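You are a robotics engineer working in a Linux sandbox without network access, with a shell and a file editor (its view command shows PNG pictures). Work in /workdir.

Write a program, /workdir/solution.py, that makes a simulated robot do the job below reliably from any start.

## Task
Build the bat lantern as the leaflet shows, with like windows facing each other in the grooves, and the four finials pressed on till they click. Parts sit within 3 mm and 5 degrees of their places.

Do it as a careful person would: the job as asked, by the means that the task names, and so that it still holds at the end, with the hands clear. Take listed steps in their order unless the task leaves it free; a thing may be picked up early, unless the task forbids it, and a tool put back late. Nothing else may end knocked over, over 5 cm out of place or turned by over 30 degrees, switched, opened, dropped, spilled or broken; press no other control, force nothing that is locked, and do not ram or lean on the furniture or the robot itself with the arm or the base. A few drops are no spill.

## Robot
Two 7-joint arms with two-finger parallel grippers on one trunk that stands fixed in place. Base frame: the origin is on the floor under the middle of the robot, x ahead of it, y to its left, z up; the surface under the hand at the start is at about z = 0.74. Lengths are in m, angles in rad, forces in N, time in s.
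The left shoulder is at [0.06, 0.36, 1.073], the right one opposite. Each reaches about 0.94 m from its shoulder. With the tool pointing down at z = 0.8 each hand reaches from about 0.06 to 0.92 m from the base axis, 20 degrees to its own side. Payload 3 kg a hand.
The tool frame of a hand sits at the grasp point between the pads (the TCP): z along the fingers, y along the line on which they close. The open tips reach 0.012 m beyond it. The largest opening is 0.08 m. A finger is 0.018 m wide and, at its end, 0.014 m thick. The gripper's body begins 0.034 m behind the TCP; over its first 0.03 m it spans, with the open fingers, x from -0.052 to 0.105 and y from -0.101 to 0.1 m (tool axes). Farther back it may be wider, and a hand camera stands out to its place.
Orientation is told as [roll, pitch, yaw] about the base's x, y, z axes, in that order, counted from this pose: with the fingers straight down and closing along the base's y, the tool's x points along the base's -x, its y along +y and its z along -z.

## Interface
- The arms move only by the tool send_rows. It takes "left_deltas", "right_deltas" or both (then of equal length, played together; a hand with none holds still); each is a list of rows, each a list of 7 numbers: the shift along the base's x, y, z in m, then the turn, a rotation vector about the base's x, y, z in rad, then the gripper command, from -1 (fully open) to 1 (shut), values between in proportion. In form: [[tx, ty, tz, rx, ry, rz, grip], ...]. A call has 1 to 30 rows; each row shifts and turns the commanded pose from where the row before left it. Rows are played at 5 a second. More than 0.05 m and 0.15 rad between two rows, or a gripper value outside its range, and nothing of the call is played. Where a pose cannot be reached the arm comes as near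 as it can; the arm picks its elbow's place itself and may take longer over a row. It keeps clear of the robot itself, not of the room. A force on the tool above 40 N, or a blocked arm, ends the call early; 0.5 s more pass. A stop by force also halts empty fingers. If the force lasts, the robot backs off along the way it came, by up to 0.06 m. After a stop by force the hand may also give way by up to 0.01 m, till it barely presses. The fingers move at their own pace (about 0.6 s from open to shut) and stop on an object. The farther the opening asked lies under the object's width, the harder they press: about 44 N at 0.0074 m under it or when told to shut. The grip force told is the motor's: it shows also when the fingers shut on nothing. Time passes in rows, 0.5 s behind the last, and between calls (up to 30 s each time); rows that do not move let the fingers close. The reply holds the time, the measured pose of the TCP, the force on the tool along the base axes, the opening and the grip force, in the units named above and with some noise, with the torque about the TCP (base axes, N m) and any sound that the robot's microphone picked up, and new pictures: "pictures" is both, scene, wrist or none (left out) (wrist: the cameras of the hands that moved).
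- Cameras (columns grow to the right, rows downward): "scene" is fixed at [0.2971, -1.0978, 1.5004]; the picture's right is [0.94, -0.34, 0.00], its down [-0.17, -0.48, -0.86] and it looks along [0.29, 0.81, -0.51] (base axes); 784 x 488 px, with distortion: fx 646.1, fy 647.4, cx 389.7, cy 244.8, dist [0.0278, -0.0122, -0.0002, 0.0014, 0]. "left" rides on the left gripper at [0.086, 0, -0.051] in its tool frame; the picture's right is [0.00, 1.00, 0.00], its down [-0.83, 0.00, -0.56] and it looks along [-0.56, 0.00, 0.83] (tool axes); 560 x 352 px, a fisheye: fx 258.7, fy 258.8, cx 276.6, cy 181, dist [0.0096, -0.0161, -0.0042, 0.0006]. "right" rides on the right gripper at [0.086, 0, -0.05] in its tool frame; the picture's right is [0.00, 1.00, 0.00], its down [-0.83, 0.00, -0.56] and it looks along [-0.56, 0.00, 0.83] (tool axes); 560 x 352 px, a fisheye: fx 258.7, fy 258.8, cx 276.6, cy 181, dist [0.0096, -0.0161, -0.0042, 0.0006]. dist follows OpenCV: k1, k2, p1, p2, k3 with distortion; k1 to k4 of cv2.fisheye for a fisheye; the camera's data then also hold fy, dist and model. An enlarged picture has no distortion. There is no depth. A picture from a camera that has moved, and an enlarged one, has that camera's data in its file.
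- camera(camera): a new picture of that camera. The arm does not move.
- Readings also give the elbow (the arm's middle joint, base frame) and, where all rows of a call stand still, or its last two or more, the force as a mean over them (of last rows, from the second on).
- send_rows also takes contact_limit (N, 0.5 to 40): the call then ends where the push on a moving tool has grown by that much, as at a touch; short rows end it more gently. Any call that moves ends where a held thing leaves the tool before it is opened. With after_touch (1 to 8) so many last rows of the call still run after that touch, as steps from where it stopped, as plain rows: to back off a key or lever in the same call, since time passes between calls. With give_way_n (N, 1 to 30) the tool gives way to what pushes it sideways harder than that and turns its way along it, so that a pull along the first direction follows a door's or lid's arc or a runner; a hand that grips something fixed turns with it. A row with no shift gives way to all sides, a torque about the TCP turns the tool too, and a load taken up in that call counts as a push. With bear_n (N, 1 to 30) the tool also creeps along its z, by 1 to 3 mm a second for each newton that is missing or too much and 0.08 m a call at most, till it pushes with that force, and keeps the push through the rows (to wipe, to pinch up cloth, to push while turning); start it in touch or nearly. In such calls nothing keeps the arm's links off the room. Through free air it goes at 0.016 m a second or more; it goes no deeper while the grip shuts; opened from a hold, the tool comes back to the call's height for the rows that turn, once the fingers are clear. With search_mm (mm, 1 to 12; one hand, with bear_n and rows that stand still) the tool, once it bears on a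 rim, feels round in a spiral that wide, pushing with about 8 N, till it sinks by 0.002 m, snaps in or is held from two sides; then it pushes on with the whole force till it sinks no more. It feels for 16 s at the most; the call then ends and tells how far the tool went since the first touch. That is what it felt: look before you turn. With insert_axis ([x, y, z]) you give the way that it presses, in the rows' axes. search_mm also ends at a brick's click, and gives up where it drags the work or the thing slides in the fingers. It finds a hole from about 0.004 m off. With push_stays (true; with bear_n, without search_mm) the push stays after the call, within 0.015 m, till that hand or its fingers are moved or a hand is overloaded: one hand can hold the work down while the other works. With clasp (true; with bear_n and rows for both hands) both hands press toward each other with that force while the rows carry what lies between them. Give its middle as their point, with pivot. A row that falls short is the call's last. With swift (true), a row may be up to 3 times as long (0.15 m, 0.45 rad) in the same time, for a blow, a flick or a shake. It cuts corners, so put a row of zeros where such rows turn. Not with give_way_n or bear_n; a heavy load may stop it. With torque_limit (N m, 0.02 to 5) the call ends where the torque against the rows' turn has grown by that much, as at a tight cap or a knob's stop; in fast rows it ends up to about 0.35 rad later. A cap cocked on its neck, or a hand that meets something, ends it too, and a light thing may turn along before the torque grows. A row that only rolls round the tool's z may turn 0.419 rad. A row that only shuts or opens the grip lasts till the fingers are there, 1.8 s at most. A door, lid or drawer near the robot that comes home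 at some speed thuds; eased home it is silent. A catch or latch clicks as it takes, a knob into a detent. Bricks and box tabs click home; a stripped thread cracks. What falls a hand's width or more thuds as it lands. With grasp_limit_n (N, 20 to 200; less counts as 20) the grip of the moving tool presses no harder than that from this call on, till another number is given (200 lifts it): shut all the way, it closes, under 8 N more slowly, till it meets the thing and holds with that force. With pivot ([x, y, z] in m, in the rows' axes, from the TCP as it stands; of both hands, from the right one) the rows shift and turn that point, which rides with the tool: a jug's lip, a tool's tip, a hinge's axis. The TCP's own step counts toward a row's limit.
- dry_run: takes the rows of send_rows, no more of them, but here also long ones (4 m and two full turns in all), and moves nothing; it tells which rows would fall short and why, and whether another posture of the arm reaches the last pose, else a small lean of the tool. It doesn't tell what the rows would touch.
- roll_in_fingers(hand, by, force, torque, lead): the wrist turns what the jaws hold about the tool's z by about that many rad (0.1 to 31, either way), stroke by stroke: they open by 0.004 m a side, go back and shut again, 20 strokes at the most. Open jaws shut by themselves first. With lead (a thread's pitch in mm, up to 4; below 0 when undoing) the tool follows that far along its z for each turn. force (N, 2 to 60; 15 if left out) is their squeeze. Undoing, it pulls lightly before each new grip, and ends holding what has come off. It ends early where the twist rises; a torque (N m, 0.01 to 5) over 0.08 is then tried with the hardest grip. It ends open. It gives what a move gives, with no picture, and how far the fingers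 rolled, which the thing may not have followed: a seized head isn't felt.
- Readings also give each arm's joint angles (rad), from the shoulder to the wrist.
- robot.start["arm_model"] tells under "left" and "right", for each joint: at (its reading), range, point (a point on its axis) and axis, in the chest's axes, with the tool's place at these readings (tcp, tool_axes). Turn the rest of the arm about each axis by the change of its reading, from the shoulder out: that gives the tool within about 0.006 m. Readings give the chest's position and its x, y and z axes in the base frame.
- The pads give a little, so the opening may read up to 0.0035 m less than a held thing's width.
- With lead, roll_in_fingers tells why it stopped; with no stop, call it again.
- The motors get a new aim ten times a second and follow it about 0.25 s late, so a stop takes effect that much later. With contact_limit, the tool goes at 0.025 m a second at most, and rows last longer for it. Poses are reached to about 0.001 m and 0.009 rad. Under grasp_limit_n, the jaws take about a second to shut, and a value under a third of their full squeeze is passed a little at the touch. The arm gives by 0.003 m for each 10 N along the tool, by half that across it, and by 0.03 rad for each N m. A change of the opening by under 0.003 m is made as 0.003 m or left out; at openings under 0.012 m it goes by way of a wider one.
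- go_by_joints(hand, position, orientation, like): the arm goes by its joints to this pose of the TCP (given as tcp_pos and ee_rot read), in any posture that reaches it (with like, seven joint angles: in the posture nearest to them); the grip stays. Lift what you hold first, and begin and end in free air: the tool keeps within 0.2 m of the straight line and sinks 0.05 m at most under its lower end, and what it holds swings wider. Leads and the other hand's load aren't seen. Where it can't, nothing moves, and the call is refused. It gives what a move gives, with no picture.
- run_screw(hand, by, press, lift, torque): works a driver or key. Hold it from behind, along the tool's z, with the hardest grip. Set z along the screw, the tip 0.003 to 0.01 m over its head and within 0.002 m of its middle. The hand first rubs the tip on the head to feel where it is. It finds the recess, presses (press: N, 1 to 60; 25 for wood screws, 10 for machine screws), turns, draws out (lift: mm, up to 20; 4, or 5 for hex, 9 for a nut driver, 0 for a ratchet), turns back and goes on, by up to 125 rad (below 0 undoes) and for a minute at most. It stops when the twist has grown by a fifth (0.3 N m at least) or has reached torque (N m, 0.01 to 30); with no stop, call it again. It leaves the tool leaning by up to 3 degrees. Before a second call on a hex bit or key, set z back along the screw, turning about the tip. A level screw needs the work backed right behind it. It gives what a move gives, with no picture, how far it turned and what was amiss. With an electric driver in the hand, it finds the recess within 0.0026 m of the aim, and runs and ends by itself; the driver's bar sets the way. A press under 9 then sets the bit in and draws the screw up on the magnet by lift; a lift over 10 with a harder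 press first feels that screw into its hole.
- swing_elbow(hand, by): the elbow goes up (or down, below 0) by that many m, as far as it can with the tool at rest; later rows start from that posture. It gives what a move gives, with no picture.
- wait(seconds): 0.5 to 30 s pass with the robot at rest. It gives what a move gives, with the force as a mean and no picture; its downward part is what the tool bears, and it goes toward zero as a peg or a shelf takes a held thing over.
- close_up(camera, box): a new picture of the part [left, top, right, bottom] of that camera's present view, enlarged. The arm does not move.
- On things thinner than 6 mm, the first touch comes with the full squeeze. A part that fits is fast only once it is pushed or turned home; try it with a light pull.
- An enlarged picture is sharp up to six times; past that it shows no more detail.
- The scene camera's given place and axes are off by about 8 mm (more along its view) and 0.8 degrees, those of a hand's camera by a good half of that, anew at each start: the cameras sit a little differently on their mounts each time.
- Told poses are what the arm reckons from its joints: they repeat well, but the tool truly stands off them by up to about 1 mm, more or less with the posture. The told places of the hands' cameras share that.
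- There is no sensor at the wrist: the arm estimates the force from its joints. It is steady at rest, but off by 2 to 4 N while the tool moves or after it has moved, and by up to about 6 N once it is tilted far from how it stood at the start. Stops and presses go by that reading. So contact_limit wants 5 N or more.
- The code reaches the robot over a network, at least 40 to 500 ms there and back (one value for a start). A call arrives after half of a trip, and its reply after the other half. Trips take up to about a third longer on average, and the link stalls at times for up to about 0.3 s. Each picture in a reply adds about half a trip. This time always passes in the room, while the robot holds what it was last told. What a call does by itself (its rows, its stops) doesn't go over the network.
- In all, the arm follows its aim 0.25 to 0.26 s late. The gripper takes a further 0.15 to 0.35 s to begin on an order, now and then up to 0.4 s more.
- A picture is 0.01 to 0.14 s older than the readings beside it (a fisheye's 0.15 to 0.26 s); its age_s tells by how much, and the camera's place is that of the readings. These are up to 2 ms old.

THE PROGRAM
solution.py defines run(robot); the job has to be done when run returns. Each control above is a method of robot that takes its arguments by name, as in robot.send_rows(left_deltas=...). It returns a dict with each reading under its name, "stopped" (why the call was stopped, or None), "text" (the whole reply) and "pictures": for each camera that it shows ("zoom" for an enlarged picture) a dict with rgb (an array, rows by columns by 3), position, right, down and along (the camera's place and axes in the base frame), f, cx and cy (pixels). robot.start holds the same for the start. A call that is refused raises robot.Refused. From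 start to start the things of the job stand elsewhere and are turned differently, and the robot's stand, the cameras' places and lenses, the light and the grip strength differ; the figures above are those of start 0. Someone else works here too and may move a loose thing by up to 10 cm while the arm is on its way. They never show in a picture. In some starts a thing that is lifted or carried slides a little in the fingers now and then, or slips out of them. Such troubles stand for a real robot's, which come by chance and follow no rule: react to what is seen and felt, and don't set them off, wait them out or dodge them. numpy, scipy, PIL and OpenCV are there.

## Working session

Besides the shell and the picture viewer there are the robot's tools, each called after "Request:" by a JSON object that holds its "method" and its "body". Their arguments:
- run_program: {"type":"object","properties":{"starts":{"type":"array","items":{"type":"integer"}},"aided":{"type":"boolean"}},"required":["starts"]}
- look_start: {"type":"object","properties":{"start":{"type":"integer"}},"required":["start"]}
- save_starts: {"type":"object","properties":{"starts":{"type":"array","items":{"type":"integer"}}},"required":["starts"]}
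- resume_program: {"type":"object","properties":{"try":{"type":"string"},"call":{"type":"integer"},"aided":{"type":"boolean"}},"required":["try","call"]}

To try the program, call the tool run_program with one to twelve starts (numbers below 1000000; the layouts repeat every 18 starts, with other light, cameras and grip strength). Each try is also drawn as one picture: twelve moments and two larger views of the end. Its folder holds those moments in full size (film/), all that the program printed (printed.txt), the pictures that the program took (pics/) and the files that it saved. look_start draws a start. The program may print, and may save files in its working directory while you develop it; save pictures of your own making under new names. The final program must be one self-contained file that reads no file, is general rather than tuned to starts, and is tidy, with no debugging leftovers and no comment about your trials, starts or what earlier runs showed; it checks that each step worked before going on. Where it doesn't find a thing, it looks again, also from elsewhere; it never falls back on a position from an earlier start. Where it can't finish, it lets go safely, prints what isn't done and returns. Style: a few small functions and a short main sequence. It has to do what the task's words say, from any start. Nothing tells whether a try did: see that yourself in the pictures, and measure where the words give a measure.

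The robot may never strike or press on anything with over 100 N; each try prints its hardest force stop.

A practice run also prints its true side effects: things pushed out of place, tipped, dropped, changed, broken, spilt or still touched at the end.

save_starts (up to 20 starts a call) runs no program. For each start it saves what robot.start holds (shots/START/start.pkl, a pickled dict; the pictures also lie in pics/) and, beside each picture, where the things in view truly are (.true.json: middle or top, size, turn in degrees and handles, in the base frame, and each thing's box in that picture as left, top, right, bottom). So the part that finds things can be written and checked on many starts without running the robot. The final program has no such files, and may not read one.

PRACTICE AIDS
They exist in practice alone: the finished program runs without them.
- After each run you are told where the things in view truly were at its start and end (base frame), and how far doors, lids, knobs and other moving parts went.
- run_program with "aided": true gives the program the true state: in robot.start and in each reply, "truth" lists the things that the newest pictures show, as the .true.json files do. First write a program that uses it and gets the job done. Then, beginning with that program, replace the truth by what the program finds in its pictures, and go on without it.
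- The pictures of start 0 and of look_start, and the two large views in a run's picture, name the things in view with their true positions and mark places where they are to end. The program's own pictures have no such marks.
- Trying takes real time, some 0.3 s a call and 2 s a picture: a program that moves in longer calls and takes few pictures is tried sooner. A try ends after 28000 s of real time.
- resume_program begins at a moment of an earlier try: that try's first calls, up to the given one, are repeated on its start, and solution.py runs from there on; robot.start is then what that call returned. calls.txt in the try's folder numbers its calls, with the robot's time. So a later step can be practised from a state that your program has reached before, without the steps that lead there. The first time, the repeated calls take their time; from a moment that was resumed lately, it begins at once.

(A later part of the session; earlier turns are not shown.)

Request:
{"method": "run_program", "body": {"starts": [80,81,82,83,84,85,86,87,88,89,90,93], "aided": false}}

```text
start 80: the program ran to its end; ended at 1251 s after 658 calls; force stops 0; side effects: none; picture: runs/025_start80/film.png
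truly, at the start (base frame, m): lantern base middle [0.634, 0.028, 0.754], turned -88.0 degrees; pillar candle middle [0.731, 0.085, 0.775], turned 73.0 degrees; grooved post middle [0.615, 0.262, 0.804], turned -88.0 degrees; bat window middle [0.679, -0.121, 0.791], turned -88.0 degrees; grooved post middle [0.618, 0.192, 0.804], turned -88.0 degrees; bat window middle [0.749, -0.118, 0.791], turned -88.0 degrees; grooved post middle [0.69, 0.265, 0.804], turned -88.0 degrees; star window middle [0.683, -0.23, 0.791], turned -88.0 degrees; grooved post middle [0.693, 0.195, 0.804], turned -88.0 degrees; star window middle [0.753, -0.228, 0.791], turned -88.0 degrees; top frame middle [0.58, -0.124, 0.758], turned -88.0 degrees; lantern roof middle [0.529, -0.263, 0.771], turned 163.0 degrees; finial middle [0.772, 0.277, 0.753], turned -28.0 degrees; finial middle [0.648, 0.149, 0.753], turned -3.0 degrees; finial middle [0.531, -0.049, 0.753], turned -26.0 degrees; finial middle [0.537, 0.307, 0.753], turned 51.0 degrees
truly, at the end (base frame, m): lantern base middle [0.636, 0.028, 0.754], turned -88.0 degrees; grooved post middle [0.597, -0.013, 0.811], turned -89.0 degrees; bat window middle [0.676, 0.03, 0.807], turned -87.0 degrees; grooved post middle [0.677, -0.01, 0.811], turned -88.0 degrees; bat window middle [0.595, 0.027, 0.807], turned -87.0 degrees; grooved post middle [0.594, 0.067, 0.811], turned -87.0 degrees; star window middle [0.634, 0.068, 0.807], turned -178.0 degrees; grooved post middle [0.674, 0.07, 0.811], turned -178.0 degrees; star window middle [0.637, -0.012, 0.807], turned -178.0 degrees; top frame middle [0.636, 0.028, 0.857], turned -88.0 degrees; lantern roof middle [0.636, 0.029, 0.879], turned 93.0 degrees; finial middle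 [0.597, -0.013, 0.871], turned 134.0 degrees; finial middle [0.677, -0.01, 0.871], turned -165.0 degrees; finial middle [0.674, 0.07, 0.871], turned 70.0 degrees; finial middle [0.594, 0.067, 0.871], turned 85.0 degrees
the finial is not where it was seen
the finial is not where it was seen
the finial is not where it was seen
the left arm did not arrive: it fell short
the finial is not where it was seen
the left arm did not arrive: it fell short
the left arm did not arrive: it fell short
The lantern is built.

start 81: the program ran to its end; ended at 1262 s after 599 calls; force stops 1, the hardest at 40 N; side effects: none; picture: runs/025_start81/film.png
truly, at the start (base frame, m): lantern base middle [0.589, -0.114, 0.754], turned -97.0 degrees; pillar candle middle [0.704, 0.199, 0.775], turned 176.0 degrees; grooved post middle [0.606, 0.121, 0.804], turned -97.0 degrees; bat window middle [0.611, -0.267, 0.791], turned -97.0 degrees; grooved post middle [0.598, 0.051, 0.804], turned -97.0 degrees; bat window middle [0.681, -0.275, 0.791], turned -97.0 degrees; grooved post middle [0.681, 0.112, 0.804], turned -97.0 degrees; star window middle [0.598, -0.376, 0.791], turned -97.0 degrees; grooved post middle [0.673, 0.043, 0.804], turned -97.0 degrees; star window middle [0.668, -0.385, 0.791], turned -97.0 degrees; top frame middle [0.513, -0.256, 0.758], turned -97.0 degrees; lantern roof middle [0.401, -0.354, 0.769], turned 79.0 degrees; finial middle [0.517, -0.008, 0.753], turned -72.0 degrees; finial middle [0.762, 0.098, 0.753], turned -23.0 degrees; finial middle [0.667, -0.167, 0.753], turned -56.0 degrees; finial middle [0.645, 0.237, 0.753], turned 13.0 degrees
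truly, at the end (base frame, m): lantern base middle [0.589, -0.114, 0.754], turned -98.0 degrees; grooved post middle [0.544, -0.148, 0.811], turned -98.0 degrees; bat window middle [0.629, -0.119, 0.807], turned -98.0 degrees; grooved post middle [0.624, -0.159, 0.811], turned -97.0 degrees; bat window middle [0.549, -0.108, 0.807], turned -98.0 degrees; grooved post middle [0.555, -0.069, 0.811], turned -97.0 degrees; star window middle [0.595, -0.074, 0.807], turned 172.0 degrees; grooved post middle [0.634, -0.079, 0.811], turned -7.0 degrees; star window middle [0.585, -0.154, 0.807], turned 172.0 degrees; top frame middle [0.589, -0.114, 0.857], turned 173.0 degrees; lantern roof middle [0.59, -0.114, 0.879], turned 83.0 degrees; finial middle [0.624, -0.159, 0.871], turned -45.0 degrees; finial middle [0.544, -0.148, 0.871], turned 68.0 degrees; finial middle [0.634, -0.079, 0.871], turned 113.0 degrees; finial middle [0.555, -0.069, 0.871], turned -26.0 degrees
the roof slipped out of the fingers
the roof did not stay where it was put
The lantern is built.

start 82: the program ran to its end; ended at 993 s after 502 calls; force stops 0; side effects: none; picture: runs/025_start82/film.png
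truly, at the start (base frame, m): lantern base middle [0.66, -0.03, 0.754], turned -90.0 degrees; pillar candle middle [0.767, -0.003, 0.775], turned -21.0 degrees; grooved post middle [0.65, 0.205, 0.804], turned -90.0 degrees; bat window middle [0.699, -0.18, 0.791], turned -90.0 degrees; grooved post middle [0.65, 0.135, 0.804], turned -90.0 degrees; bat window middle [0.77, -0.18, 0.791], turned -90.0 degrees; grooved post middle [0.725, 0.205, 0.804], turned -90.0 degrees; star window middle [0.699, -0.29, 0.791], turned -90.0 degrees; grooved post middle [0.725, 0.135, 0.804], turned -90.0 degrees; star window middle [0.77, -0.29, 0.791], turned -90.0 degrees; top frame middle [0.6, -0.18, 0.758], turned -90.0 degrees; lantern roof middle [0.556, -0.307, 0.771], turned 160.0 degrees; finial middle [0.504, 0.181, 0.747], turned 126.0 degrees; finial middle [0.668, 0.081, 0.753], turned 33.0 degrees; finial middle [0.762, 0.188, 0.753], turned -34.0 degrees; finial middle [0.579, -0.077, 0.753], turned 44.0 degrees
truly, at the end (base frame, m): lantern base middle [0.66, -0.031, 0.754], turned -90.0 degrees; pillar candle middle [0.66, -0.031, 0.785], turned -3.0 degrees; grooved post middle [0.619, -0.071, 0.811], turned -90.0 degrees; bat window middle [0.7, -0.031, 0.807], turned -90.0 degrees; grooved post middle [0.699, -0.071, 0.811], turned -90.0 degrees; bat window middle [0.62, -0.031, 0.807], turned -90.0 degrees; grooved post middle [0.619, 0.009, 0.811], turned -90.0 degrees; star window middle [0.659, 0.009, 0.807], turned -180.0 degrees; grooved post middle [0.699, 0.009, 0.811], turned -180.0 degrees; star window middle [0.659, -0.071, 0.807], turned -180.0 degrees; top frame middle [0.659, -0.031, 0.857], turned -90.0 degrees; lantern roof middle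 [0.66, -0.031, 0.88], turned 90.0 degrees; finial middle [0.619, -0.071, 0.871], turned -97.0 degrees; finial middle [0.699, 0.009, 0.871], turned -103.0 degrees; finial middle [0.619, 0.009, 0.871], turned 12.0 degrees; finial middle [0.699, -0.071, 0.871], turned 110.0 degrees
The lantern is built.

start 83: the program ran to its end; ended at 1063 s after 538 calls; force stops 0; side effects: none; picture: runs/025_start83/film.png
truly, at the start (base frame, m): lantern base middle [0.731, -0.053, 0.754], turned -93.0 degrees; pillar candle middle [0.611, 0.089, 0.775], turned -84.0 degrees; grooved post middle [0.734, 0.183, 0.804], turned -93.0 degrees; bat window middle [0.762, -0.205, 0.791], turned -93.0 degrees; grooved post middle [0.73, 0.113, 0.804], turned -93.0 degrees; bat window middle [0.832, -0.208, 0.791], turned -93.0 degrees; grooved post middle [0.809, 0.178, 0.804], turned -93.0 degrees; star window middle [0.756, -0.314, 0.791], turned -93.0 degrees; grooved post middle [0.805, 0.109, 0.804], turned -93.0 degrees; star window middle [0.826, -0.318, 0.791], turned -93.0 degrees; top frame middle [0.663, -0.199, 0.758], turned -93.0 degrees; lantern roof middle [0.724, -0.43, 0.77], turned 42.0 degrees; finial middle [0.772, 0.026, 0.753], turned -34.0 degrees; finial middle [0.831, 0.285, 0.753], turned 1.0 degrees; finial middle [0.833, -0.01, 0.753], turned -69.0 degrees; finial middle [0.681, 0.233, 0.753], turned -63.0 degrees
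truly, at the end (base frame, m): lantern base middle [0.686, -0.004, 0.754], turned -93.0 degrees; pillar candle middle [0.686, -0.004, 0.785], turned -166.0 degrees; grooved post middle [0.644, -0.042, 0.811], turned -92.0 degrees; bat window middle [0.726, -0.006, 0.807], turned -93.0 degrees; grooved post middle [0.723, -0.046, 0.811], turned -93.0 degrees; bat window middle [0.646, -0.002, 0.807], turned -94.0 degrees; grooved post middle [0.648, 0.038, 0.811], turned -93.0 degrees; star window middle [0.688, 0.036, 0.807], turned 177.0 degrees; grooved post middle [0.728, 0.034, 0.811], turned -93.0 degrees; star window middle [0.683, -0.044, 0.807], turned 177.0 degrees; top frame middle [0.685, -0.003, 0.857], turned -93.0 degrees; lantern roof middle [0.685, -0.003, 0.879], turned -3.0 degrees; finial middle [0.723, -0.046, 0.871], turned -49.0 degrees; finial middle [0.644, -0.042, 0.871], turned 73.0 degrees; finial middle [0.728, 0.034, 0.871], turned 108.0 degrees; finial middle [0.648, 0.038, 0.871], turned 87.0 degrees
the lantern has moved
The lantern is built.

start 84: the program ran to its end; ended at 1070 s after 506 calls; force stops 0; side effects: none; picture: runs/025_start84/film.png
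truly, at the start (base frame, m): lantern base middle [0.671, -0.012, 0.754], turned -90.0 degrees; pillar candle middle [0.57, 0.145, 0.775], turned -144.0 degrees; grooved post middle [0.659, 0.223, 0.804], turned -90.0 degrees; bat window middle [0.71, -0.162, 0.791], turned -90.0 degrees; grooved post middle [0.66, 0.153, 0.804], turned -90.0 degrees; bat window middle [0.781, -0.162, 0.791], turned -90.0 degrees; grooved post middle [0.734, 0.223, 0.804], turned -90.0 degrees; star window middle [0.711, -0.272, 0.791], turned -90.0 degrees; grooved post middle [0.735, 0.153, 0.804], turned -90.0 degrees; star window middle [0.781, -0.272, 0.791], turned -90.0 degrees; top frame middle [0.611, -0.163, 0.758], turned -90.0 degrees; lantern roof middle [0.617, -0.377, 0.771], turned -139.0 degrees; finial middle [0.77, 0.031, 0.753], turned -56.0 degrees; finial middle [0.64, 0.277, 0.753], turned -42.0 degrees; finial middle [0.801, 0.092, 0.753], turned -41.0 degrees; finial middle [0.731, 0.071, 0.753], turned -53.0 degrees
truly, at the end (base frame, m): lantern base middle [0.668, -0.016, 0.754], turned -89.0 degrees; grooved post middle [0.629, -0.056, 0.811], turned -89.0 degrees; grooved post middle [0.709, -0.056, 0.811], turned -90.0 degrees; bat window middle [0.628, -0.017, 0.807], turned -90.0 degrees; grooved post middle [0.628, 0.024, 0.811], turned -89.0 degrees; star window middle [0.668, 0.024, 0.807], turned -180.0 degrees; grooved post middle [0.708, 0.024, 0.811], turned -180.0 degrees; star window middle [0.669, -0.056, 0.807], turned -180.0 degrees; top frame middle [0.669, -0.016, 0.857], turned -89.0 degrees; lantern roof middle [0.669, -0.017, 0.879], turned -179.0 degrees; finial middle [0.708, 0.024, 0.871], turned 111.0 degrees; finial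 middle [0.628, 0.024, 0.871], turned 72.0 degrees; finial middle [0.709, -0.056, 0.871], turned -101.0 degrees; finial middle [0.629, -0.056, 0.871], turned -11.0 degrees
the finial is not where it was seen
The lantern is built.

start 85: the program ran to its end; ended at 972 s after 480 calls; force stops 0; side effects: none; picture: runs/025_start85/film.png
truly, at the start (base frame, m): lantern base middle [0.708, -0.058, 0.754], turned -90.0 degrees; pillar candle middle [0.822, -0.047, 0.775], turned 131.0 degrees; grooved post middle [0.697, 0.177, 0.804], turned -90.0 degrees; bat window middle [0.748, -0.208, 0.791], turned -90.0 degrees; grooved post middle [0.698, 0.107, 0.804], turned -90.0 degrees; bat window middle [0.819, -0.207, 0.791], turned -90.0 degrees; grooved post middle [0.772, 0.177, 0.804], turned -90.0 degrees; star window middle [0.749, -0.318, 0.791], turned -90.0 degrees; grooved post middle [0.773, 0.107, 0.804], turned -90.0 degrees; star window middle [0.819, -0.317, 0.791], turned -90.0 degrees; top frame middle [0.649, -0.208, 0.758], turned -90.0 degrees; lantern roof middle [0.702, -0.33, 0.771], turned 92.0 degrees; finial middle [0.6, 0.224, 0.753], turned 52.0 degrees; finial middle [0.809, 0.013, 0.753], turned 29.0 degrees; finial middle [0.727, 0.282, 0.753], turned 51.0 degrees; finial middle [0.823, 0.217, 0.753], turned -37.0 degrees
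truly, at the end (base frame, m): lantern base middle [0.71, -0.058, 0.754], turned -91.0 degrees; pillar candle middle [0.711, -0.058, 0.785], turned 142.0 degrees; grooved post middle [0.669, -0.097, 0.811], turned -91.0 degrees; bat window middle [0.75, -0.059, 0.807], turned -91.0 degrees; grooved post middle [0.749, -0.099, 0.811], turned -91.0 degrees; bat window middle [0.67, -0.058, 0.807], turned -91.0 degrees; grooved post middle [0.671, -0.017, 0.811], turned -93.0 degrees; star window middle [0.711, -0.018, 0.807], turned 179.0 degrees; grooved post middle [0.751, -0.019, 0.811], turned -92.0 degrees; star window middle [0.709, -0.098, 0.807], turned 179.0 degrees; top frame middle [0.71, -0.058, 0.857], turned -91.0 degrees; lantern roof middle [0.711, -0.058, 0.88], turned 89.0 degrees; finial middle [0.671, -0.017, 0.871], turned 96.0 degrees; finial middle [0.749, -0.099, 0.871], turned 77.0 degrees; finial middle [0.669, -0.097, 0.871], turned 52.0 degrees; finial middle [0.751, -0.019, 0.871], turned -18.0 degrees
The lantern is built.

start 86: the program ran to its end; ended at 1027 s after 513 calls; force stops 0; side effects: none; picture: runs/025_start86/film.png
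truly, at the start (base frame, m): lantern base middle [0.645, -0.008, 0.754], turned -90.0 degrees; pillar candle middle [0.522, 0.317, 0.775], turned 59.0 degrees; grooved post middle [0.635, 0.227, 0.804], turned -90.0 degrees; bat window middle [0.683, -0.158, 0.791], turned -90.0 degrees; grooved post middle [0.635, 0.157, 0.804], turned -90.0 degrees; bat window middle [0.754, -0.158, 0.791], turned -90.0 degrees; grooved post middle [0.71, 0.227, 0.804], turned -90.0 degrees; star window middle [0.683, -0.268, 0.791], turned -90.0 degrees; grooved post middle [0.71, 0.157, 0.804], turned -90.0 degrees; star window middle [0.754, -0.268, 0.791], turned -90.0 degrees; top frame middle [0.584, -0.158, 0.758], turned -90.0 degrees; lantern roof middle [0.54, -0.285, 0.771], turned -125.0 degrees; finial middle [0.736, 0.191, 0.753], turned 60.0 degrees; finial middle [0.709, 0.088, 0.753], turned 1.0 degrees; finial middle [0.711, 0.322, 0.753], turned -23.0 degrees; finial middle [0.64, 0.098, 0.753], turned -38.0 degrees
truly, at the end (base frame, m): lantern base middle [0.645, -0.006, 0.754], turned -90.0 degrees; pillar candle middle [0.646, -0.006, 0.785], turned 61.0 degrees; grooved post middle [0.605, -0.046, 0.811], turned -90.0 degrees; bat window middle [0.686, -0.006, 0.807], turned -90.0 degrees; grooved post middle [0.685, -0.046, 0.811], turned -90.0 degrees; bat window middle [0.605, -0.006, 0.807], turned -90.0 degrees; grooved post middle [0.605, 0.034, 0.811], turned -90.0 degrees; star window middle [0.645, 0.034, 0.807], turned 179.0 degrees; grooved post middle [0.685, 0.034, 0.811], turned -179.0 degrees; star window middle [0.645, -0.046, 0.807], turned 180.0 degrees; top frame middle [0.646, -0.006, 0.857], turned -90.0 degrees; lantern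 roof middle [0.646, -0.006, 0.879], turned 180.0 degrees; finial middle [0.605, 0.034, 0.871], turned 25.0 degrees; finial middle [0.605, -0.046, 0.871], turned -10.0 degrees; finial middle [0.685, -0.046, 0.871], turned 15.0 degrees; finial middle [0.685, 0.034, 0.871], turned 107.0 degrees
the finial did not stay where it was put
The lantern is built.

start 87: the program ran to its end; ended at 1084 s after 455 calls; force stops 0; side effects: none; picture: runs/025_start87/film.png
truly, at the start (base frame, m): lantern base middle [0.712, -0.013, 0.754], turned -89.0 degrees; pillar candle middle [0.743, 0.274, 0.775], turned -67.0 degrees; grooved post middle [0.699, 0.222, 0.804], turned -89.0 degrees; bat window middle [0.753, -0.162, 0.791], turned -89.0 degrees; grooved post middle [0.7, 0.152, 0.804], turned -89.0 degrees; bat window middle [0.824, -0.161, 0.791], turned -89.0 degrees; grooved post middle [0.774, 0.223, 0.804], turned -89.0 degrees; star window middle [0.755, -0.272, 0.791], turned -89.0 degrees; grooved post middle [0.775, 0.153, 0.804], turned -89.0 degrees; star window middle [0.825, -0.271, 0.791], turned -89.0 degrees; top frame middle [0.654, -0.164, 0.758], turned -89.0 degrees; lantern roof middle [0.589, -0.335, 0.771], turned -104.0 degrees; finial middle [0.831, 0.175, 0.753], turned 57.0 degrees; finial middle [0.577, 0.318, 0.753], turned 8.0 degrees; finial middle [0.623, 0.255, 0.753], turned -18.0 degrees; finial middle [0.628, 0.299, 0.753], turned 43.0 degrees
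truly, at the end (base frame, m): lantern base middle [0.713, -0.013, 0.754], turned -89.0 degrees; pillar candle middle [0.713, -0.013, 0.785], turned -21.0 degrees; grooved post middle [0.673, -0.053, 0.811], turned -90.0 degrees; bat window middle [0.753, -0.012, 0.807], turned -89.0 degrees; grooved post middle [0.753, -0.052, 0.811], turned -89.0 degrees; bat window middle [0.673, -0.013, 0.807], turned -89.0 degrees; grooved post middle [0.673, 0.027, 0.811], turned -88.0 degrees; star window middle [0.713, 0.027, 0.807], turned -179.0 degrees; grooved post middle [0.753, 0.028, 0.811], turned -180.0 degrees; star window middle [0.713, -0.053, 0.807], turned -179.0 degrees; top frame middle [0.713, -0.013, 0.857], turned -89.0 degrees; lantern roof middle [0.713, -0.013, 0.879], turned -89.0 degrees; finial middle [0.753, -0.052, 0.871], turned 103.0 degrees; finial middle [0.753, 0.028, 0.871], turned 46.0 degrees; finial middle [0.673, -0.053, 0.871], turned 77.0 degrees; finial middle [0.673, 0.027, 0.871], turned 7.0 degrees
The lantern is built.

start 88: the program ran to its end; ended at 1217 s after 609 calls; force stops 0; side effects: none; picture: runs/025_start88/film.png
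truly, at the start (base frame, m): lantern base middle [0.66, -0.13, 0.754], turned -90.0 degrees; pillar candle middle [0.477, -0.064, 0.755], turned 89.0 degrees; grooved post middle [0.65, 0.105, 0.804], turned -90.0 degrees; bat window middle [0.699, -0.28, 0.791], turned -90.0 degrees; grooved post middle [0.65, 0.035, 0.804], turned -90.0 degrees; bat window middle [0.769, -0.28, 0.791], turned -90.0 degrees; grooved post middle [0.725, 0.105, 0.804], turned -90.0 degrees; star window middle [0.699, -0.39, 0.791], turned -90.0 degrees; grooved post middle [0.725, 0.035, 0.804], turned -90.0 degrees; star window middle [0.769, -0.39, 0.791], turned -90.0 degrees; top frame middle [0.6, -0.28, 0.758], turned -90.0 degrees; lantern roof middle [0.627, -0.447, 0.771], turned -127.0 degrees; finial middle [0.805, -0.045, 0.753], turned 52.0 degrees; finial middle [0.727, -0.037, 0.753], turned 19.0 degrees; finial middle [0.665, 0.222, 0.753], turned -85.0 degrees; finial middle [0.538, -0.173, 0.753], turned 21.0 degrees
truly, at the end (base frame, m): lantern base middle [0.66, -0.128, 0.754], turned -89.0 degrees; grooved post middle [0.621, -0.168, 0.811], turned -89.0 degrees; grooved post middle [0.701, -0.167, 0.811], turned -89.0 degrees; bat window middle [0.62, -0.128, 0.807], turned -89.0 degrees; grooved post middle [0.619, -0.088, 0.811], turned -89.0 degrees; star window middle [0.66, -0.088, 0.807], turned -179.0 degrees; grooved post middle [0.699, -0.087, 0.811], turned 1.0 degrees; star window middle [0.661, -0.168, 0.807], turned -179.0 degrees; top frame middle [0.66, -0.128, 0.857], turned -89.0 degrees; lantern roof middle [0.66, -0.128, 0.879], turned -179.0 degrees; finial middle [0.701, -0.167, 0.871], turned 8.0 degrees; finial middle [0.699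, -0.087, 0.871], turned -131.0 degrees; finial middle [0.619, -0.088, 0.871], turned -163.0 degrees; finial middle [0.621, -0.168, 0.871], turned 150.0 degrees
the finial is not where it was seen
the finial is not where it was seen
the star window slipped out of the fingers
the finial slipped out of the fingers
The lantern is built.

start 89: the program ran to its end; ended at 968 s after 485 calls; force stops 0; side effects: none; picture: runs/025_start89/film.png
truly, at the start (base frame, m): lantern base middle [0.66, -0.012, 0.754], turned -92.0 degrees; pillar candle middle [0.782, -0.086, 0.775], turned -68.0 degrees; grooved post middle [0.657, 0.224, 0.804], turned -92.0 degrees; bat window middle [0.695, -0.163, 0.791], turned -92.0 degrees; grooved post middle [0.655, 0.154, 0.804], turned -92.0 degrees; bat window middle [0.765, -0.165, 0.791], turned -92.0 degrees; grooved post middle [0.732, 0.222, 0.804], turned -92.0 degrees; star window middle [0.692, -0.273, 0.791], turned -92.0 degrees; grooved post middle [0.73, 0.152, 0.804], turned -92.0 degrees; star window middle [0.762, -0.274, 0.791], turned -92.0 degrees; top frame middle [0.596, -0.16, 0.758], turned -92.0 degrees; lantern roof middle [0.523, -0.342, 0.771], turned 142.0 degrees; finial middle [0.686, 0.143, 0.753], turned -15.0 degrees; finial middle [0.515, 0.204, 0.747], turned 97.0 degrees; finial middle [0.791, 0.047, 0.753], turned -84.0 degrees; finial middle [0.567, 0.036, 0.753], turned 45.0 degrees
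truly, at the end (base frame, m): lantern base middle [0.661, -0.009, 0.754], turned -91.0 degrees; pillar candle middle [0.661, -0.009, 0.785], turned 105.0 degrees; grooved post middle [0.62, -0.048, 0.811], turned -91.0 degrees; bat window middle [0.702, -0.01, 0.807], turned -91.0 degrees; grooved post middle [0.701, -0.05, 0.811], turned -91.0 degrees; bat window middle [0.621, -0.008, 0.807], turned -91.0 degrees; grooved post middle [0.622, 0.032, 0.811], turned -91.0 degrees; star window middle [0.662, 0.032, 0.807], turned 179.0 degrees; grooved post middle [0.702, 0.031, 0.811], turned 179.0 degrees; star window middle [0.66, -0.049, 0.807], turned 179.0 degrees; top frame middle [0.661, -0.009, 0.857], turned -91.0 degrees; lantern roof middle [0.661, -0.009, 0.879], turned 89.0 degrees; finial middle [0.702, 0.031, 0.871], turned 14.0 degrees; finial middle [0.622, 0.032, 0.871], turned 76.0 degrees; finial middle [0.62, -0.048, 0.871], turned 98.0 degrees; finial middle [0.701, -0.05, 0.871], turned -71.0 degrees
The lantern is built.

start 90: the program ran to its end; ended at 1041 s after 492 calls; force stops 0; side effects: none; picture: runs/025_start90/film.png
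truly, at the start (base frame, m): lantern base middle [0.66, -0.03, 0.754], turned -90.0 degrees; pillar candle middle [0.524, 0.041, 0.775], turned -52.0 degrees; grooved post middle [0.65, 0.205, 0.804], turned -90.0 degrees; bat window middle [0.7, -0.18, 0.791], turned -90.0 degrees; grooved post middle [0.65, 0.135, 0.804], turned -90.0 degrees; bat window middle [0.77, -0.18, 0.791], turned -90.0 degrees; grooved post middle [0.725, 0.205, 0.804], turned -90.0 degrees; star window middle [0.7, -0.29, 0.791], turned -90.0 degrees; grooved post middle [0.725, 0.135, 0.804], turned -90.0 degrees; star window middle [0.77, -0.29, 0.791], turned -90.0 degrees; top frame middle [0.6, -0.18, 0.758], turned -90.0 degrees; lantern roof middle [0.735, -0.401, 0.77], turned -38.0 degrees; finial middle [0.736, 0.24, 0.753], turned 7.0 degrees; finial middle [0.78, 0.047, 0.753], turned -26.0 degrees; finial middle [0.758, 0.131, 0.753], turned -10.0 degrees; finial middle [0.614, 0.181, 0.753], turned -15.0 degrees
truly, at the end (base frame, m): lantern base middle [0.659, -0.027, 0.754], turned -90.0 degrees; pillar candle middle [0.66, -0.027, 0.785], turned -52.0 degrees; grooved post middle [0.619, -0.067, 0.811], turned -89.0 degrees; bat window middle [0.7, -0.027, 0.807], turned -90.0 degrees; grooved post middle [0.7, -0.067, 0.811], turned -90.0 degrees; bat window middle [0.619, -0.027, 0.807], turned -90.0 degrees; grooved post middle [0.619, 0.013, 0.811], turned -90.0 degrees; star window middle [0.659, 0.013, 0.807], turned -180.0 degrees; grooved post middle [0.699, 0.013, 0.811], turned -178.0 degrees; star window middle [0.66, -0.067, 0.807], turned -180.0 degrees; top frame middle [0.659, -0.027, 0.857], turned -90.0 degrees; lantern roof middle [0.659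, -0.027, 0.879], turned -90.0 degrees; finial middle [0.619, 0.013, 0.871], turned 11.0 degrees; finial middle [0.699, 0.013, 0.871], turned -105.0 degrees; finial middle [0.619, -0.067, 0.871], turned 6.0 degrees; finial middle [0.7, -0.067, 0.871], turned 77.0 degrees
The lantern is built.

start 93: the program ran to its end; ended at 1252 s after 639 calls; force stops 0; side effects: none; picture: runs/025_start93/film.png
truly, at the start (base frame, m): lantern base middle [0.76, 0.07, 0.754], turned -90.0 degrees; pillar candle middle [0.871, 0.336, 0.775], turned 145.0 degrees; grooved post middle [0.75, 0.305, 0.804], turned -90.0 degrees; bat window middle [0.799, -0.08, 0.791], turned -90.0 degrees; grooved post middle [0.75, 0.235, 0.804], turned -90.0 degrees; bat window middle [0.869, -0.08, 0.791], turned -90.0 degrees; grooved post middle [0.825, 0.305, 0.804], turned -90.0 degrees; star window middle [0.799, -0.19, 0.791], turned -90.0 degrees; grooved post middle [0.825, 0.235, 0.804], turned -90.0 degrees; star window middle [0.869, -0.19, 0.791], turned -90.0 degrees; top frame middle [0.7, -0.08, 0.758], turned -90.0 degrees; lantern roof middle [0.803, -0.288, 0.771], turned -126.0 degrees; finial middle [0.816, 0.272, 0.753], turned 58.0 degrees; finial middle [0.61, 0.278, 0.747], turned 103.0 degrees; finial middle [0.642, 0.339, 0.753], turned 7.0 degrees; finial middle [0.772, 0.27, 0.753], turned 23.0 degrees
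truly, at the end (base frame, m): lantern base middle [0.762, 0.07, 0.754], turned -90.0 degrees; grooved post middle [0.721, 0.03, 0.811], turned -90.0 degrees; bat window middle [0.801, 0.07, 0.807], turned -90.0 degrees; grooved post middle [0.802, 0.03, 0.811], turned -90.0 degrees; bat window middle [0.722, 0.07, 0.807], turned -90.0 degrees; grooved post middle [0.722, 0.11, 0.811], turned -90.0 degrees; star window middle [0.761, 0.11, 0.807], turned 0.0 degrees; grooved post middle [0.802, 0.11, 0.811], turned -90.0 degrees; star window middle [0.761, 0.03, 0.807], turned 0.0 degrees; top frame middle [0.761, 0.07, 0.857], turned -90.0 degrees; lantern roof middle [0.803, -0.288, 0.771], turned -126.0 degrees; finial middle [0.802, 0.11, 0.871], turned -52.0 degrees; finial middle [0.802, 0.03, 0.872], turned -45.0 degrees; finial middle [0.721, 0.03, 0.871], turned -62.0 degrees; finial middle [0.722, 0.11, 0.871], turned -106.0 degrees
the star window did not stay where it was put
the fingers met something beside the finial
the finial did not stay where it was put
the finial has not clicked
the finial has not clicked
the finial has not clicked
the finial has not clicked
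the finial has not clicked
the finial has not clicked
the finial has not clicked
the finial has not clicked
the finial has not clicked
the finial has not clicked
the finial has not clicked
the finial has not clicked
the finial has not clicked
the finial has not clicked
the finial has not clicked
the finial has not clicked
the finial has not clicked
the finial has not clicked
the finial has not clicked
the finial has not clicked
the finial has not clicked
the finial has not clicked
the finial has not clicked
the finial has not clicked
the finial has not clicked
the finial has not clicked
the finial has not clicked
the finial has not clicked
the finial has not clicked
the finial has not clicked
the finial has not clicked
the finial has not clicked
the finial has not clicked
the finial has not clicked
Not done: finial, roof
```

```bash
cd /workdir; grep -n "advance ====" runs/025_start93/log.txt | cut -c1-120 | head -40; grep -n "PRINT" runs/025_start93/log.txt | head -8
```

```text
1:   0.0 advance =========== base #0 try 1 call 0
61:  99.2 advance =========== candle #1 try 1 call 62
77: 153.6 advance =========== post #2 try 1 call 82
92: 192.1 advance =========== post #3 try 1 call 101
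107: 223.0 advance =========== post #4 try 1 call 118
122: 259.0 advance =========== post #5 try 1 call 138
137: 291.9 advance =========== bat window #6 try 1 call 156
158: 340.7 advance =========== bat window #7 try 1 call 178
178: 382.4 advance =========== star window #8 try 1 call 199
189: 426.3 advance =========== star window #8 try 2 call 220
202: 445.6 advance =========== star window #8 try 3 call 235
204: 445.6 advance =========== star window #9 try 1 call 235
224: 494.9 advance =========== star window #8 try 8 call 256
245: 538.4 advance =========== star window #8 try 9 call 272
256: 555.4 advance =========== star window #8 try 10 call 285
283: 622.9 advance =========== top frame #10 try 1 call 313
302: 671.1 advance =========== finial #11 try 1 call 333
307: 692.1 advance =========== finial #11 try 2 call 341
312: 706.8 advance =========== finial #11 try 3 call 354
322: 744.4 advance =========== finial #11 try 4 call 373
329: 762.5 advance =========== finial #11 try 5 call 388
338: 794.0 advance =========== finial #11 try 6 call 405
356: 843.9 advance =========== finial #11 try 7 call 424
358: 851.1 advance =========== finial #12 try 1 call 426
367: 885.9 advance =========== finial #12 try 2 call 444
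376: 918.9 advance =========== finial #12 try 3 call 461
395: 965.6 advance =========== finial #13 try 1 call 480
404:1002.0 advance =========== finial #13 try 2 call 497
423:1045.3 advance =========== finial #14 try 1 call 515
432:1078.4 advance =========== finial #14 try 2 call 532
441:1115.2 advance =========== finial #14 try 3 call 550
460:1162.0 advance =========== finial #11 try 8 call 572
462:1170.0 advance =========== finial #11 try 9 call 574
464:1172.8 advance =========== finial #11 try 10 call 576
466:1175.4 advance =========== finial #11 try 11 call 578
468:1178.4 advance =========== finial #11 try 12 call 580
470:1181.2 advance =========== finial #11 try 13 call 582
472:1183.8 advance =========== finial #11 try 14 call 584
474:1186.2 advance =========== finial #11 try 15 call 586
476:1188.6 advance =========== finial #11 try 16 call 588
188: 421.7 PRINT the star window did not stay where it was put
306: 685.9 PRINT the fingers met something beside the finial
321: 738.4 PRINT the finial did not stay where it was put
357: 843.9 PRINT the finial has not clicked
461:1162.0 PRINT the finial has not clicked
463:1170.0 PRINT the finial has not clicked
465:1172.8 PRINT the finial has not clicked
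467:1175.4 PRINT the finial has not clicked
```

```bash
cd /workdir; cat dev/sl.sh dev/sl2.sh dev/fa.sh; grep -n -B14 -A6 "lantern has moved" runs/025_start83/log.txt | cut -c1-230
```

```text
#!/bin/bash
# sl.sh run : short log
grep -E "advance|PRINT|DROPPED|TEXT|plan_for|best_sweep|SKIPPED|END|Error" /workdir/runs/$1/log.txt | sed 's/=========== //; s/  -> //' | cut -c1-${2:-150}
#!/bin/bash
# compact log from the first drop on
grep -E "advance ==|PRINT|DROPPED|plan_for|best_sweep|Error|SEATED" /workdir/runs/$1/log.txt | grep -v "NONE" | sed -E 's/ *advance =========== /|/; s/^ *[0-9.]+//; s/ *-> //; s/plan_for //; s/advance //; s/ try / t/; s/ call / c/; s/window/w/g; s/ rpy\[[^]]*\]//; s/\.[0-9]+([],])/\1/g; s/PRINT/!/' | tr '\n' ' ' | sed 's/|/\n/g' | awk '/DROPPED|slipped/{f=1} f' | cut -c1-${2:-170}
#!/bin/bash
# fa.sh run call : the fit picture just before a call's advance
n=$(awk -v c="call $2\$" '$0 ~ c {print last; exit} /(nof|rest[0-9]*)#/ && !/LANTERN/ {match($0,/#[0-9]+/); last=substr($0,RSTART+1,RLENGTH-1)}' /workdir/runs/$1/log.txt); printf "/workdir/runs/$1/f%03d.jpg " $n
70- 151.5   -> pick w 0.0138
71- 163.5       play r {} err [-2.36, 2.69, -0.0] [0.05, -0.09, 0.26] z 785.5 F [1.5, 0.1, 0.9] w 0.0138 
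72- 163.5    nof#54 LANTERN sh 0.20 (0.20/846) moved [0.12, 1.31, -1.79] [-0.0, -0.0, 0.01] at [730.1, -50.7, 744.3] rpy[-0.0, -0.0, -3.1] 
73- 163.5    nof#55 FINIAL sh 0.58 (0.59/187) moved [0.23, 0.11, 0.69] [-0.06, 0.24, -0.33] at [517.8, -199.6, 777.9] rpy[163.1, 89.8, 163.1] 
74- 168.9       play r {'contact_limit': 7} err [0.6, 0.65, 5.24] [0.14, -0.03, -0.05] z 755.1 F [0.1, -0.7, 0.7] w 0.0138 stopped in row 11 toucha
75- 172.9    nof#56 FINIAL sh 0.69 (0.71/250) moved [-0.04, 0.8, 0.68] [0.06, 0.04, 0.13] at [520.7, -201.5, 747.7] rpy[121.0, 89.9, 121.1] 
76- 172.9 advance =========== candle #1 try 1 call 95
77- 172.9   -> plan_for candle w30 right 38/0>26/0 seat cost 2.4 goal [730.0, -52.0, 756.0]
78- 180.0    nof#57 CANDLE sh 0.91 (0.91/228) moved [-0.78, 0.66, 1.2] [0.09, 0.05, -0.48] at [610.6, 90.2, 746.8] rpy[0.0, -0.0, -2.0] 
79- 187.8       play r {'contact_limit': 7} err [-0.21, -0.17, -0.24] [-0.12, -0.03, -0.02] z 778.8 F [0.3, -0.9, 0.3] w 0.0398 
80- 191.6   -> pick w 0.0289
81- 193.9    nof#58 LANTERN sh 0.27 (0.27/618) moved [-1.7, -0.17, -0.19] [-0.0, 0.01, 0.16] at [728.3, -52.2, 745.3] rpy[-0.0, 0.0, -2.9] 
82- 193.9    nof#59 LANTERN sh 0.21 (0.20/772) moved [-0.26, 1.27, -2.26] [-0.0, 0.0, -0.02] at [729.7, -50.7, 743.8] rpy[-0.0, 0.0, -3.1] 
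83- 198.6    nof#60 LANTERN sh 0.89 (0.89/846) moved [-48.72, 48.1, -0.05] [-0.02, 0.0, -0.1] at [681.3, -3.9, 745.5] rpy[-0.0, 0.0, -3.2] 
84: 198.6 PRINT the lantern has moved
85- 202.4    nof#61 LANTERN sh 0.00 (-) moved [0.0, 0.0, 0.0] [0.0, 0.0, 0.0] at [681.3, -3.9, 745.5] rpy[-0.0, 0.0, -3.2] 
86- 202.4    nof#62 CANDLE sh 0.73 (0.72/161) moved [-0.65, -0.03, 0.56] [0.13, 1.71, 0.4] at [541.8, 118.2, 773.3] rpy[0.3, 13.7, 0.6] 
87- 207.8       play r {'contact_limit': 7} err [0.27, 0.41, 4.65] [-0.06, 0.02, 0.03] z 774.6 F [0.2, -0.7, 1.3] w 0.0289 stopped in row 12 toucha
88- 211.8    nof#63 CANDLE sh 0.91 (0.91/236) moved [-2.35, 0.43, 0.58] [0.01, -0.21, -3.26] at [540.3, 117.8, 740.1] rpy[0.0, -0.1, -3.3] 
89- 217.1 advance =========== candle #1 try 2 call 121
90- 217.1   -> plan_for candle w30 left -23/0>-63/0 seat cost 2.0 goal [681.0, -4.0, 755.0]
```

```bash
cd /workdir; sed -n 56,72p runs/025_start83/log.txt | cut -c1-220; echo ......; sed -n '178,283p' runs/025_start93/log.txt | grep -v "LANTERN sh\|POST sh" | cut -c1-220
```

```text
  92.8   -> advance SEATED
  92.8 advance =========== finial #11 try 1 call 58
  92.8   -> plan_for finial w15 right 50/-15>180/-15 aside cost 25.1 goal [525.0, -122.0, 747.0]
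 109.0    nof#49 FINIAL sh 0.90 (0.90/182) moved [-0.93, -0.17, 0.82] [-0.39, 0.43, 2.46] at [777.1, 35.9, 753.8] rpy[-78.5, 87.1, 155.3] 
 116.8       play r {'contact_limit': 7} err [1.09, 0.72, -0.43] [-0.42, -0.14, 0.33] z 761.5 F [1.4, -0.3, 2.9] w 0.025 
 120.6   -> pick w 0.0138
 125.7    nof#50 LANTERN sh 0.99 (0.99/846) moved [0.09, -0.46, -1.28] [0.0, 0.02, 0.01] at [730.1, -52.4, 744.8] rpy[0.0, 0.0, -3.1] 
 125.7    nof#51 FINIAL sh 0.85 (0.85/111 0.85/116) moved [1.12, -0.24, 0.41] [-0.03, -0.06, -0.09] at [524.3, -123.5, 777.6] rpy[-174.3, -89.9, -5.8] 
 130.3       play r {'contact_limit': 7} err [1.16, 0.62, 5.49] [-0.14, 0.13, -0.15] z 755.6 F [0.4, -0.4, 1.0] w 0.0138 stopped in row 8 touchan
 134.3    nof#52 FINIAL sh 0.82 (0.82/185) moved [-0.12, 0.2, -0.06] [-0.73, -0.24, 0.01] at [525.0, -122.2, 747.0] rpy[71.9, -89.2, 108.1] 
 134.3 advance =========== finial #12 try 1 call 77
 134.3   -> plan_for finial w15 right -161/30>0/29 aside cost 25.9 goal [521.0, -202.0, 747.0]
 141.3    nof#53 FINIAL sh 0.66 (0.65/248) moved [2.08, -2.71, 0.69] [-0.44, 1.13, -0.67] at [844.7, -8.4, 753.7] rpy[-5.5, 88.8, -167.7] 
 147.9       play r {'contact_limit': 7} err [0.15, -0.31, -0.18] [0.01, -0.08, -0.34] z 761.5 F [-0.2, -1.8, 0.3] w 0.0239 
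 151.5   -> pick w 0.0138
 163.5       play r {} err [-2.36, 2.69, -0.0] [0.05, -0.09, 0.26] z 785.5 F [1.5, 0.1, 0.9] w 0.0138 
 163.5    nof#54 LANTERN sh 0.20 (0.20/846) moved [0.12, 1.31, -1.79] [-0.0, -0.0, 0.01] at [730.1, -50.7, 744.3] rpy[-0.0, -0.0, -3.1] 
......
 382.4 advance =========== star window #8 try 1 call 199
 382.4   -> plan_for star window w3 right 89/0>0/-14 aside cost 34.4 goal [570.0, -120.0, 740.0]
 394.3    nof#109 STAR sh 0.78 (0.87/320 0.75/601) moved [0.55, 1.69, 0.61] [0.16, -0.04, -0.3] at [800.4, -189.0, 746.3] rpy[-0.0, -0.2, 89.6] 
 403.1       play r {'contact_limit': 7} err [-0.24, 0.15, -0.29] [-0.06, -0.07, -0.25] z 828.1 F [1.7, -0.3, 0.1] w 0.013 
 407.0   -> pick w 0.0026
 411.7    nof#111 STAR sh 0.94 (0.86/376 0.99/670) moved [-0.69, -0.14, 0.52] [0.15, 0.15, 0.03] at [569.1, -118.3, 770.7] rpy[14.4, -0.1, 0.5] 
 417.5       play r {'contact_limit': 7} err [0.75, -0.23, 5.46] [-0.04, 0.03, 0.15] z 819.9 F [2.1, -0.4, 0.9] w 0.0026 stopped in row 11 toucha
 421.7    nof#112 STAR sh 0.35 (0.35/732) moved [1.34, -3.5, 0.01] [1.36, -0.21, -0.3] at [571.3, -123.0, 739.8] rpy[1.5, -0.2, -0.3] 
 421.7 PRINT the star window did not stay where it was put
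 426.3 advance =========== star window #8 try 2 call 220
 426.3 search ['star window']
 430.0    rest1#114 STAR sh 0.39 (0.53/408 0.31/732) moved [0.0, 0.0, 0.0] [0.0, 0.0, 0.0] at [571.7, -123.4, 740.0] rpy[-0.6, -4.3, -0.0] 
 430.0    rest18#116 STAR sh 0.87 (0.88/732 0.86/732) moved [0.0, 0.0, 0.0] [0.0, 0.0, 0.0] at [570.0, -124.8, 742.4] rpy[90.4, 0.8, 0.1] 
 445.6    nof#117 STAR sh 0.77 (0.75/671 0.80/654) moved [0.88, -0.57, -2.3] [-0.13, -1.12, -0.02] at [570.9, -125.4, 740.2] rpy[90.3, -0.3, 0.1] 
 445.6    fit#118 STAR sh 0.77 (0.75/671 0.81/654) moved [0.0, -0.0, -0.01] [-0.01, -0.01, -0.01] at [570.9, -125.4, 740.2] rpy[90.3, -0.3, 0.1] 
 445.6    fit#119 STAR sh 0.70 (0.70/671 0.70/654) moved [-0.03, -0.02, 0.12] [-0.03, 0.04, -0.01] at [571.0, -215.4, 739.8] rpy[-89.7, -0.3, 0.1] 
 445.6    fit#120 STAR sh 0.77 (0.75/671 0.81/654) moved [0.0, -0.0, -0.01] [-0.01, -0.01, -0.01] at [570.9, -125.4, 740.2] rpy[90.3, -0.3, 0.1] 
 445.6    fit#121 STAR sh 0.70 (0.70/671 0.70/654) moved [-0.03, -0.02, 0.11] [-0.03, 0.04, -0.01] at [571.0, -215.4, 739.8] rpy[-89.7, -0.3, 0.1] 
 445.6    fit#122 STAR sh 0.77 (0.75/671 0.81/654) moved [0.0, 0.0, -0.01] [-0.01, -0.01, -0.01] at [570.9, -125.4, 740.2] rpy[90.3, -0.3, 0.1] 
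 445.6    fit#123 STAR sh 0.70 (0.70/671 0.70/654) moved [-0.03, -0.02, 0.11] [-0.03, 0.04, -0.01] at [571.0, -215.4, 739.8] rpy[-89.7, -0.3, 0.1] 
 445.6 advance =========== star window #8 try 3 call 235
 445.6   -> plan_for NONE star window
 445.6 advance =========== star window #9 try 1 call 235
 445.6   -> plan_for star window w69 right 0/-15>89/-15 seat cost 7.0 goal [762.0, 30.0, 763.0]
 457.9    nof#125 STAR sh 0.81 (0.84/531 0.77/596) moved [1.43, 0.7, 0.12] [0.0, -0.18, 0.31] at [871.3, -190.1, 745.8] rpy[-0.2, -0.0, 90.2] 
 466.3       play r {'contact_limit': 7} err [0.98, 0.8, -0.88] [-0.3, 0.11, -0.03] z 824.3 F [0.8, -0.7, -0.8] w 0.079 
 471.1   -> pick w 0.0686
 475.7    nof#128 STAR sh 0.87 (0.92/640 0.82/655) moved [0.31, -0.66, -0.23] [-0.1, -0.22, -0.67] at [761.4, 29.0, 877.9] rpy[0.3, -0.2, -0.8] 
 475.7   -> aim goal [761.7, 28.9, 762.0] rpy[0.0, 0.0, 0.0] hold [21.1, -0.3, 75.9] rpy[164.9, 0.4, -89.4]
 486.9       play r {'contact_limit': 7} err [-0.38, -0.67, 0.54] [-0.2, -0.61, -0.33] z 920.3 F [-0.3, -0.7, -0.2] w 0.0686 
 489.6       play r {'contact_limit': 10} err [-0.18, 0.93, 0.14] [0.08, 0.44, 0.18] z 887.9 F [1.7, -0.1, 0.3] w 0.0686 
 491.7       play r {'contact_limit': 8} err [0.02, -0.37, -0.06] [0.2, -0.11, 0.26] z 882.7 F [0.0, 0.0, 1.5] w 0.0686 
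 491.7   -> slide_in True off [0.18, -0.1, 41.94] [0.2, -0.11, 0.26]
 494.9    nof#133 STAR sh 0.80 (0.84/430 0.70/165) moved [-0.15, 0.34, -0.77] [0.32, -0.35, -0.98] at [761.5, 29.2, 761.3] rpy[0.3, -0.3, -1.0] 
 494.9   -> advance SEATED
 494.9 advance =========== star window #8 try 8 call 256
 494.9   -> plan_for NONE star window
 494.9   -> plan_for NONE star window
 494.9   -> plan_for NONE star window
 494.9   -> plan_for NONE star window
 494.9   -> plan_for NONE star window
 494.9   -> plan_for NONE star window
 494.9   -> plan_for NONE star window
 494.9   -> best_sweep right [567.7, -166.4, 752.2] rpy[-180.0, 0.0, -150.0] pull [-45.0, 0.0, 0.0]
 514.2       play r {'contact_limit': 7} err [0.07, -0.43, 7.19] [0.0, 0.0, 0.02] z 755.4 F [2.2, -0.1, 0.9] w 0.0 stopped in row 10 toucha
 520.3       play r {'contact_limit': 5.5} err [6.77, 0.27, 1.4] [0.0, 0.0, 0.02] z 755.2 F [1.2, -0.7, 3.6] w 0.0 stopped in row 21 toucha
 521.9       play r {'contact_limit': 5.5} err [4.17, -0.53, 1.6] [0.09, -0.15, -0.09] z 755.4 F [1.2, -1.1, 2.5] w 0.0 stopped in row 5 touchan
 523.4       play r {'contact_limit': 5.5} err [1.47, 0.07, 1.5] [0.1, -0.4, -0.09] z 755.3 F [3.1, -0.7, 4.8] w 0.0 
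 525.7       play r {} err [-1.4, -0.3, -2.0] [0.04, 0.16, 0.0] z 803.3 F [2.2, 0.3, -0.1] w 0.0 
 533.9       play r {} err [1.64, 1.1, -0.8] [0.13, 0.02, 0.08] z 1092.3 F [1.7, -2.9, 0.6] w 0.0 
 538.4    fit#134 BOARD sh 0.91 (0.92/1366 0.91/1277) moved [-0.03, 0.14, -0.4] [-0.01, 0.01, 0.03] at [760.1, 69.5, 745.4] rpy[0.0, 0.0, -0.0] 
 538.4    fit#135 BOARD sh 0.92 (0.92/1366 0.91/1277) moved [-0.03, 0.15, -0.4] [-0.01, 0.01, 0.03] at [760.1, 69.5, 745.4] rpy[0.0, 0.0, -0.0] 
 538.4    fit#136 BOARD sh 0.91 (0.92/1366 0.91/1277) moved [-0.03, 0.15, -0.4] [-0.01, 0.01, 0.03] at [760.1, 69.5, 745.4] rpy[0.0, 0.0, -0.0] 
 538.4    fit#137 BOARD sh 0.92 (0.92/1366 0.91/1277) moved [-0.03, 0.14, -0.4] [-0.0, 0.01, 0.03] at [760.1, 69.5, 745.4] rpy[0.0, 0.0, -0.0] 
 538.4    fit#138 BOARD sh 0.91 (0.92/1366 0.91/1277) moved [-0.03, 0.14, -0.4] [-0.01, 0.01, 0.03] at [760.1, 69.5, 745.4] rpy[0.0, 0.0, -0.0] 
 538.4   -> find_board [760.1, 69.5, 745.4] rpy[0.0, 0.0, -0.0] moved [-0.03, 0.14, -0.4] [-0.0, 0.01, 0.03]
 538.4 advance =========== star window #8 try 9 call 272
 538.4 search ['star window']
 544.9    rest1#140 STAR sh 0.84 (0.78/671 0.90/732) moved [0.0, 0.0, 0.0] [0.0, 0.0, 0.0] at [548.4, -124.5, 739.6] rpy[89.4, -0.2, -0.4] 
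 555.4    nof#141 STAR sh 0.87 (0.86/671 0.89/654) moved [0.5, 0.29, -0.76] [0.84, 0.26, 0.33] at [548.0, -124.5, 740.7] rpy[90.2, 0.0, -0.0] 
 555.4    fit#142 STAR sh 0.88 (0.86/671 0.89/654) moved [-0.0, 0.01, 0.0] [-0.0, 0.01, -0.0] at [548.0, -124.5, 740.7] rpy[90.2, 0.0, -0.0] 
 555.4    fit#143 STAR sh 0.73 (0.75/671 0.72/654) moved [-0.0, -0.04, 0.03] [0.01, 0.05, -0.0] at [548.0, -214.6, 740.3] rpy[-89.7, 0.1, -0.0] 
 555.4    fit#144 STAR sh 0.87 (0.86/671 0.88/654) moved [0.0, 0.01, -0.0] [-0.0, 0.0, -0.0] at [548.0, -124.5, 740.7] rpy[90.2, 0.0, -0.0] 
 555.4    fit#145 STAR sh 0.73 (0.75/671 0.72/654) moved [-0.0, -0.04, 0.04] [0.01, 0.05, -0.0] at [548.0, -214.6, 740.3] rpy[-89.7, 0.1, -0.0] 
 555.4    fit#146 STAR sh 0.87 (0.86/671 0.88/654) moved [0.0, 0.0, -0.0] [-0.0, 0.0, -0.0] at [548.0, -124.5, 740.7] rpy[90.2, 0.0, -0.0] 
 555.4    fit#147 STAR sh 0.73 (0.74/671 0.72/654) moved [-0.0, -0.04, 0.04] [0.02, 0.05, -0.0] at [548.0, -214.6, 740.3] rpy[-89.7, 0.1, -0.0] 
 555.4 advance =========== star window #8 try 10 call 285
 555.4   -> plan_for star window w69 right -90/45>89/-45 seat cost 12.1 goal [762.0, 109.0, 762.0]
 573.8    nof#149 STAR sh 0.73 (0.88/590 0.61/732) moved [1.67, 0.63, 0.24] [-0.09, -0.22, -0.24] at [549.3, -124.0, 741.9] rpy[90.1, -0.2, -0.3] 
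 573.8    fit#150 STAR sh 0.73 (0.88/590 0.61/732) moved [0.0, -0.0, 0.02] [0.02, -0.0, -0.0] at [549.3, -124.0, 741.9] rpy[90.2, -0.2, -0.3] 
 573.8    fit#151 STAR sh 0.67 (0.80/590 0.58/732) moved [-0.01, -0.1, -0.25] [0.27, -0.1, 0.01] at [548.9, -214.1, 741.4] rpy[-89.6, -0.3, -0.3] 
 573.8    fit#152 STAR sh 0.73 (0.88/590 0.61/732) moved [0.0, -0.0, 0.02] [0.02, 0.0, -0.0] at [549.3, -124.0, 741.9] rpy[90.2, -0.2, -0.3] 
 573.8    fit#153 STAR sh 0.67 (0.80/590 0.58/732) moved [-0.01, -0.1, -0.25] [0.28, -0.1, 0.01] at [548.9, -214.1, 741.4] rpy[-89.6, -0.3, -0.3] 
 573.8    fit#154 STAR sh 0.73 (0.88/590 0.61/732) moved [0.0, -0.0, 0.02] [0.02, 0.0, -0.0] at [549.3, -124.0, 741.9] rpy[90.2, -0.2, -0.3] 
 573.8    fit#155 STAR sh 0.66 (0.80/590 0.58/732) moved [-0.01, -0.1, -0.25] [0.27, -0.1, 0.01] at [548.9, -214.1, 741.4] rpy[-89.6, -0.3, -0.3] 
 580.1       play r {'contact_limit': 10} err [-1.51, -0.98, -1.01] [0.1, 0.28, 0.05] z 761.8 F [-1.1, 0.6, -0.1] w 0.079 
 584.5       play r {'contact_limit': 7} err [0.29, -0.88, 3.99] [0.27, -0.16, 0.0] z 754.8 F [1.7, -1.6, 2.5] w 0.079 stopped in row 11 toucha
 590.0   -> pick w 0.0679
 600.3    nof#158 STAR sh 0.80 (0.94/581 0.69/729) moved [0.08, 6.38, 1.98] [4.15, -0.01, -0.69] at [761.3, 116.5, 880.7] rpy[4.5, 0.0, -1.1] 
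 600.3   -> aim goal [761.7, 110.3, 762.7] rpy[0.0, 0.0, -0.3] hold [43.4, -0.1, 71.5] rpy[139.1, 0.5, -89.5]
 615.3       play r {'contact_limit': 7} err [-0.6, 0.54, -0.38] [-0.23, 0.17, 0.3] z 923.8 F [-0.9, -0.4, 1.7] w 0.0679 
 617.8       play r {'contact_limit': 10} err [0.7, -0.36, -0.38] [-0.23, 0.12, -0.2] z 891.8 F [0.9, 0.1, 1.8] w 0.0679 
 619.7       play r {'contact_limit': 8} err [0.2, 0.04, -0.18] [0.17, -0.05, -0.17] z 887.0 F [-1.1, -0.3, 0.9] w 0.0679 
 619.7   -> slide_in True off [0.31, 0.29, 41.86] [0.17, -0.05, -0.17]
 622.9    nof#163 STAR sh 0.76 (0.69/436 0.86/361) moved [0.33, -0.44, -1.3] [-0.15, -0.3, 0.05] at [762.0, 109.9, 761.4] rpy[-0.1, -0.3, -0.2] 
 622.9   -> advance SEATED
 622.9 advance =========== top frame #10 try 1 call 313
```

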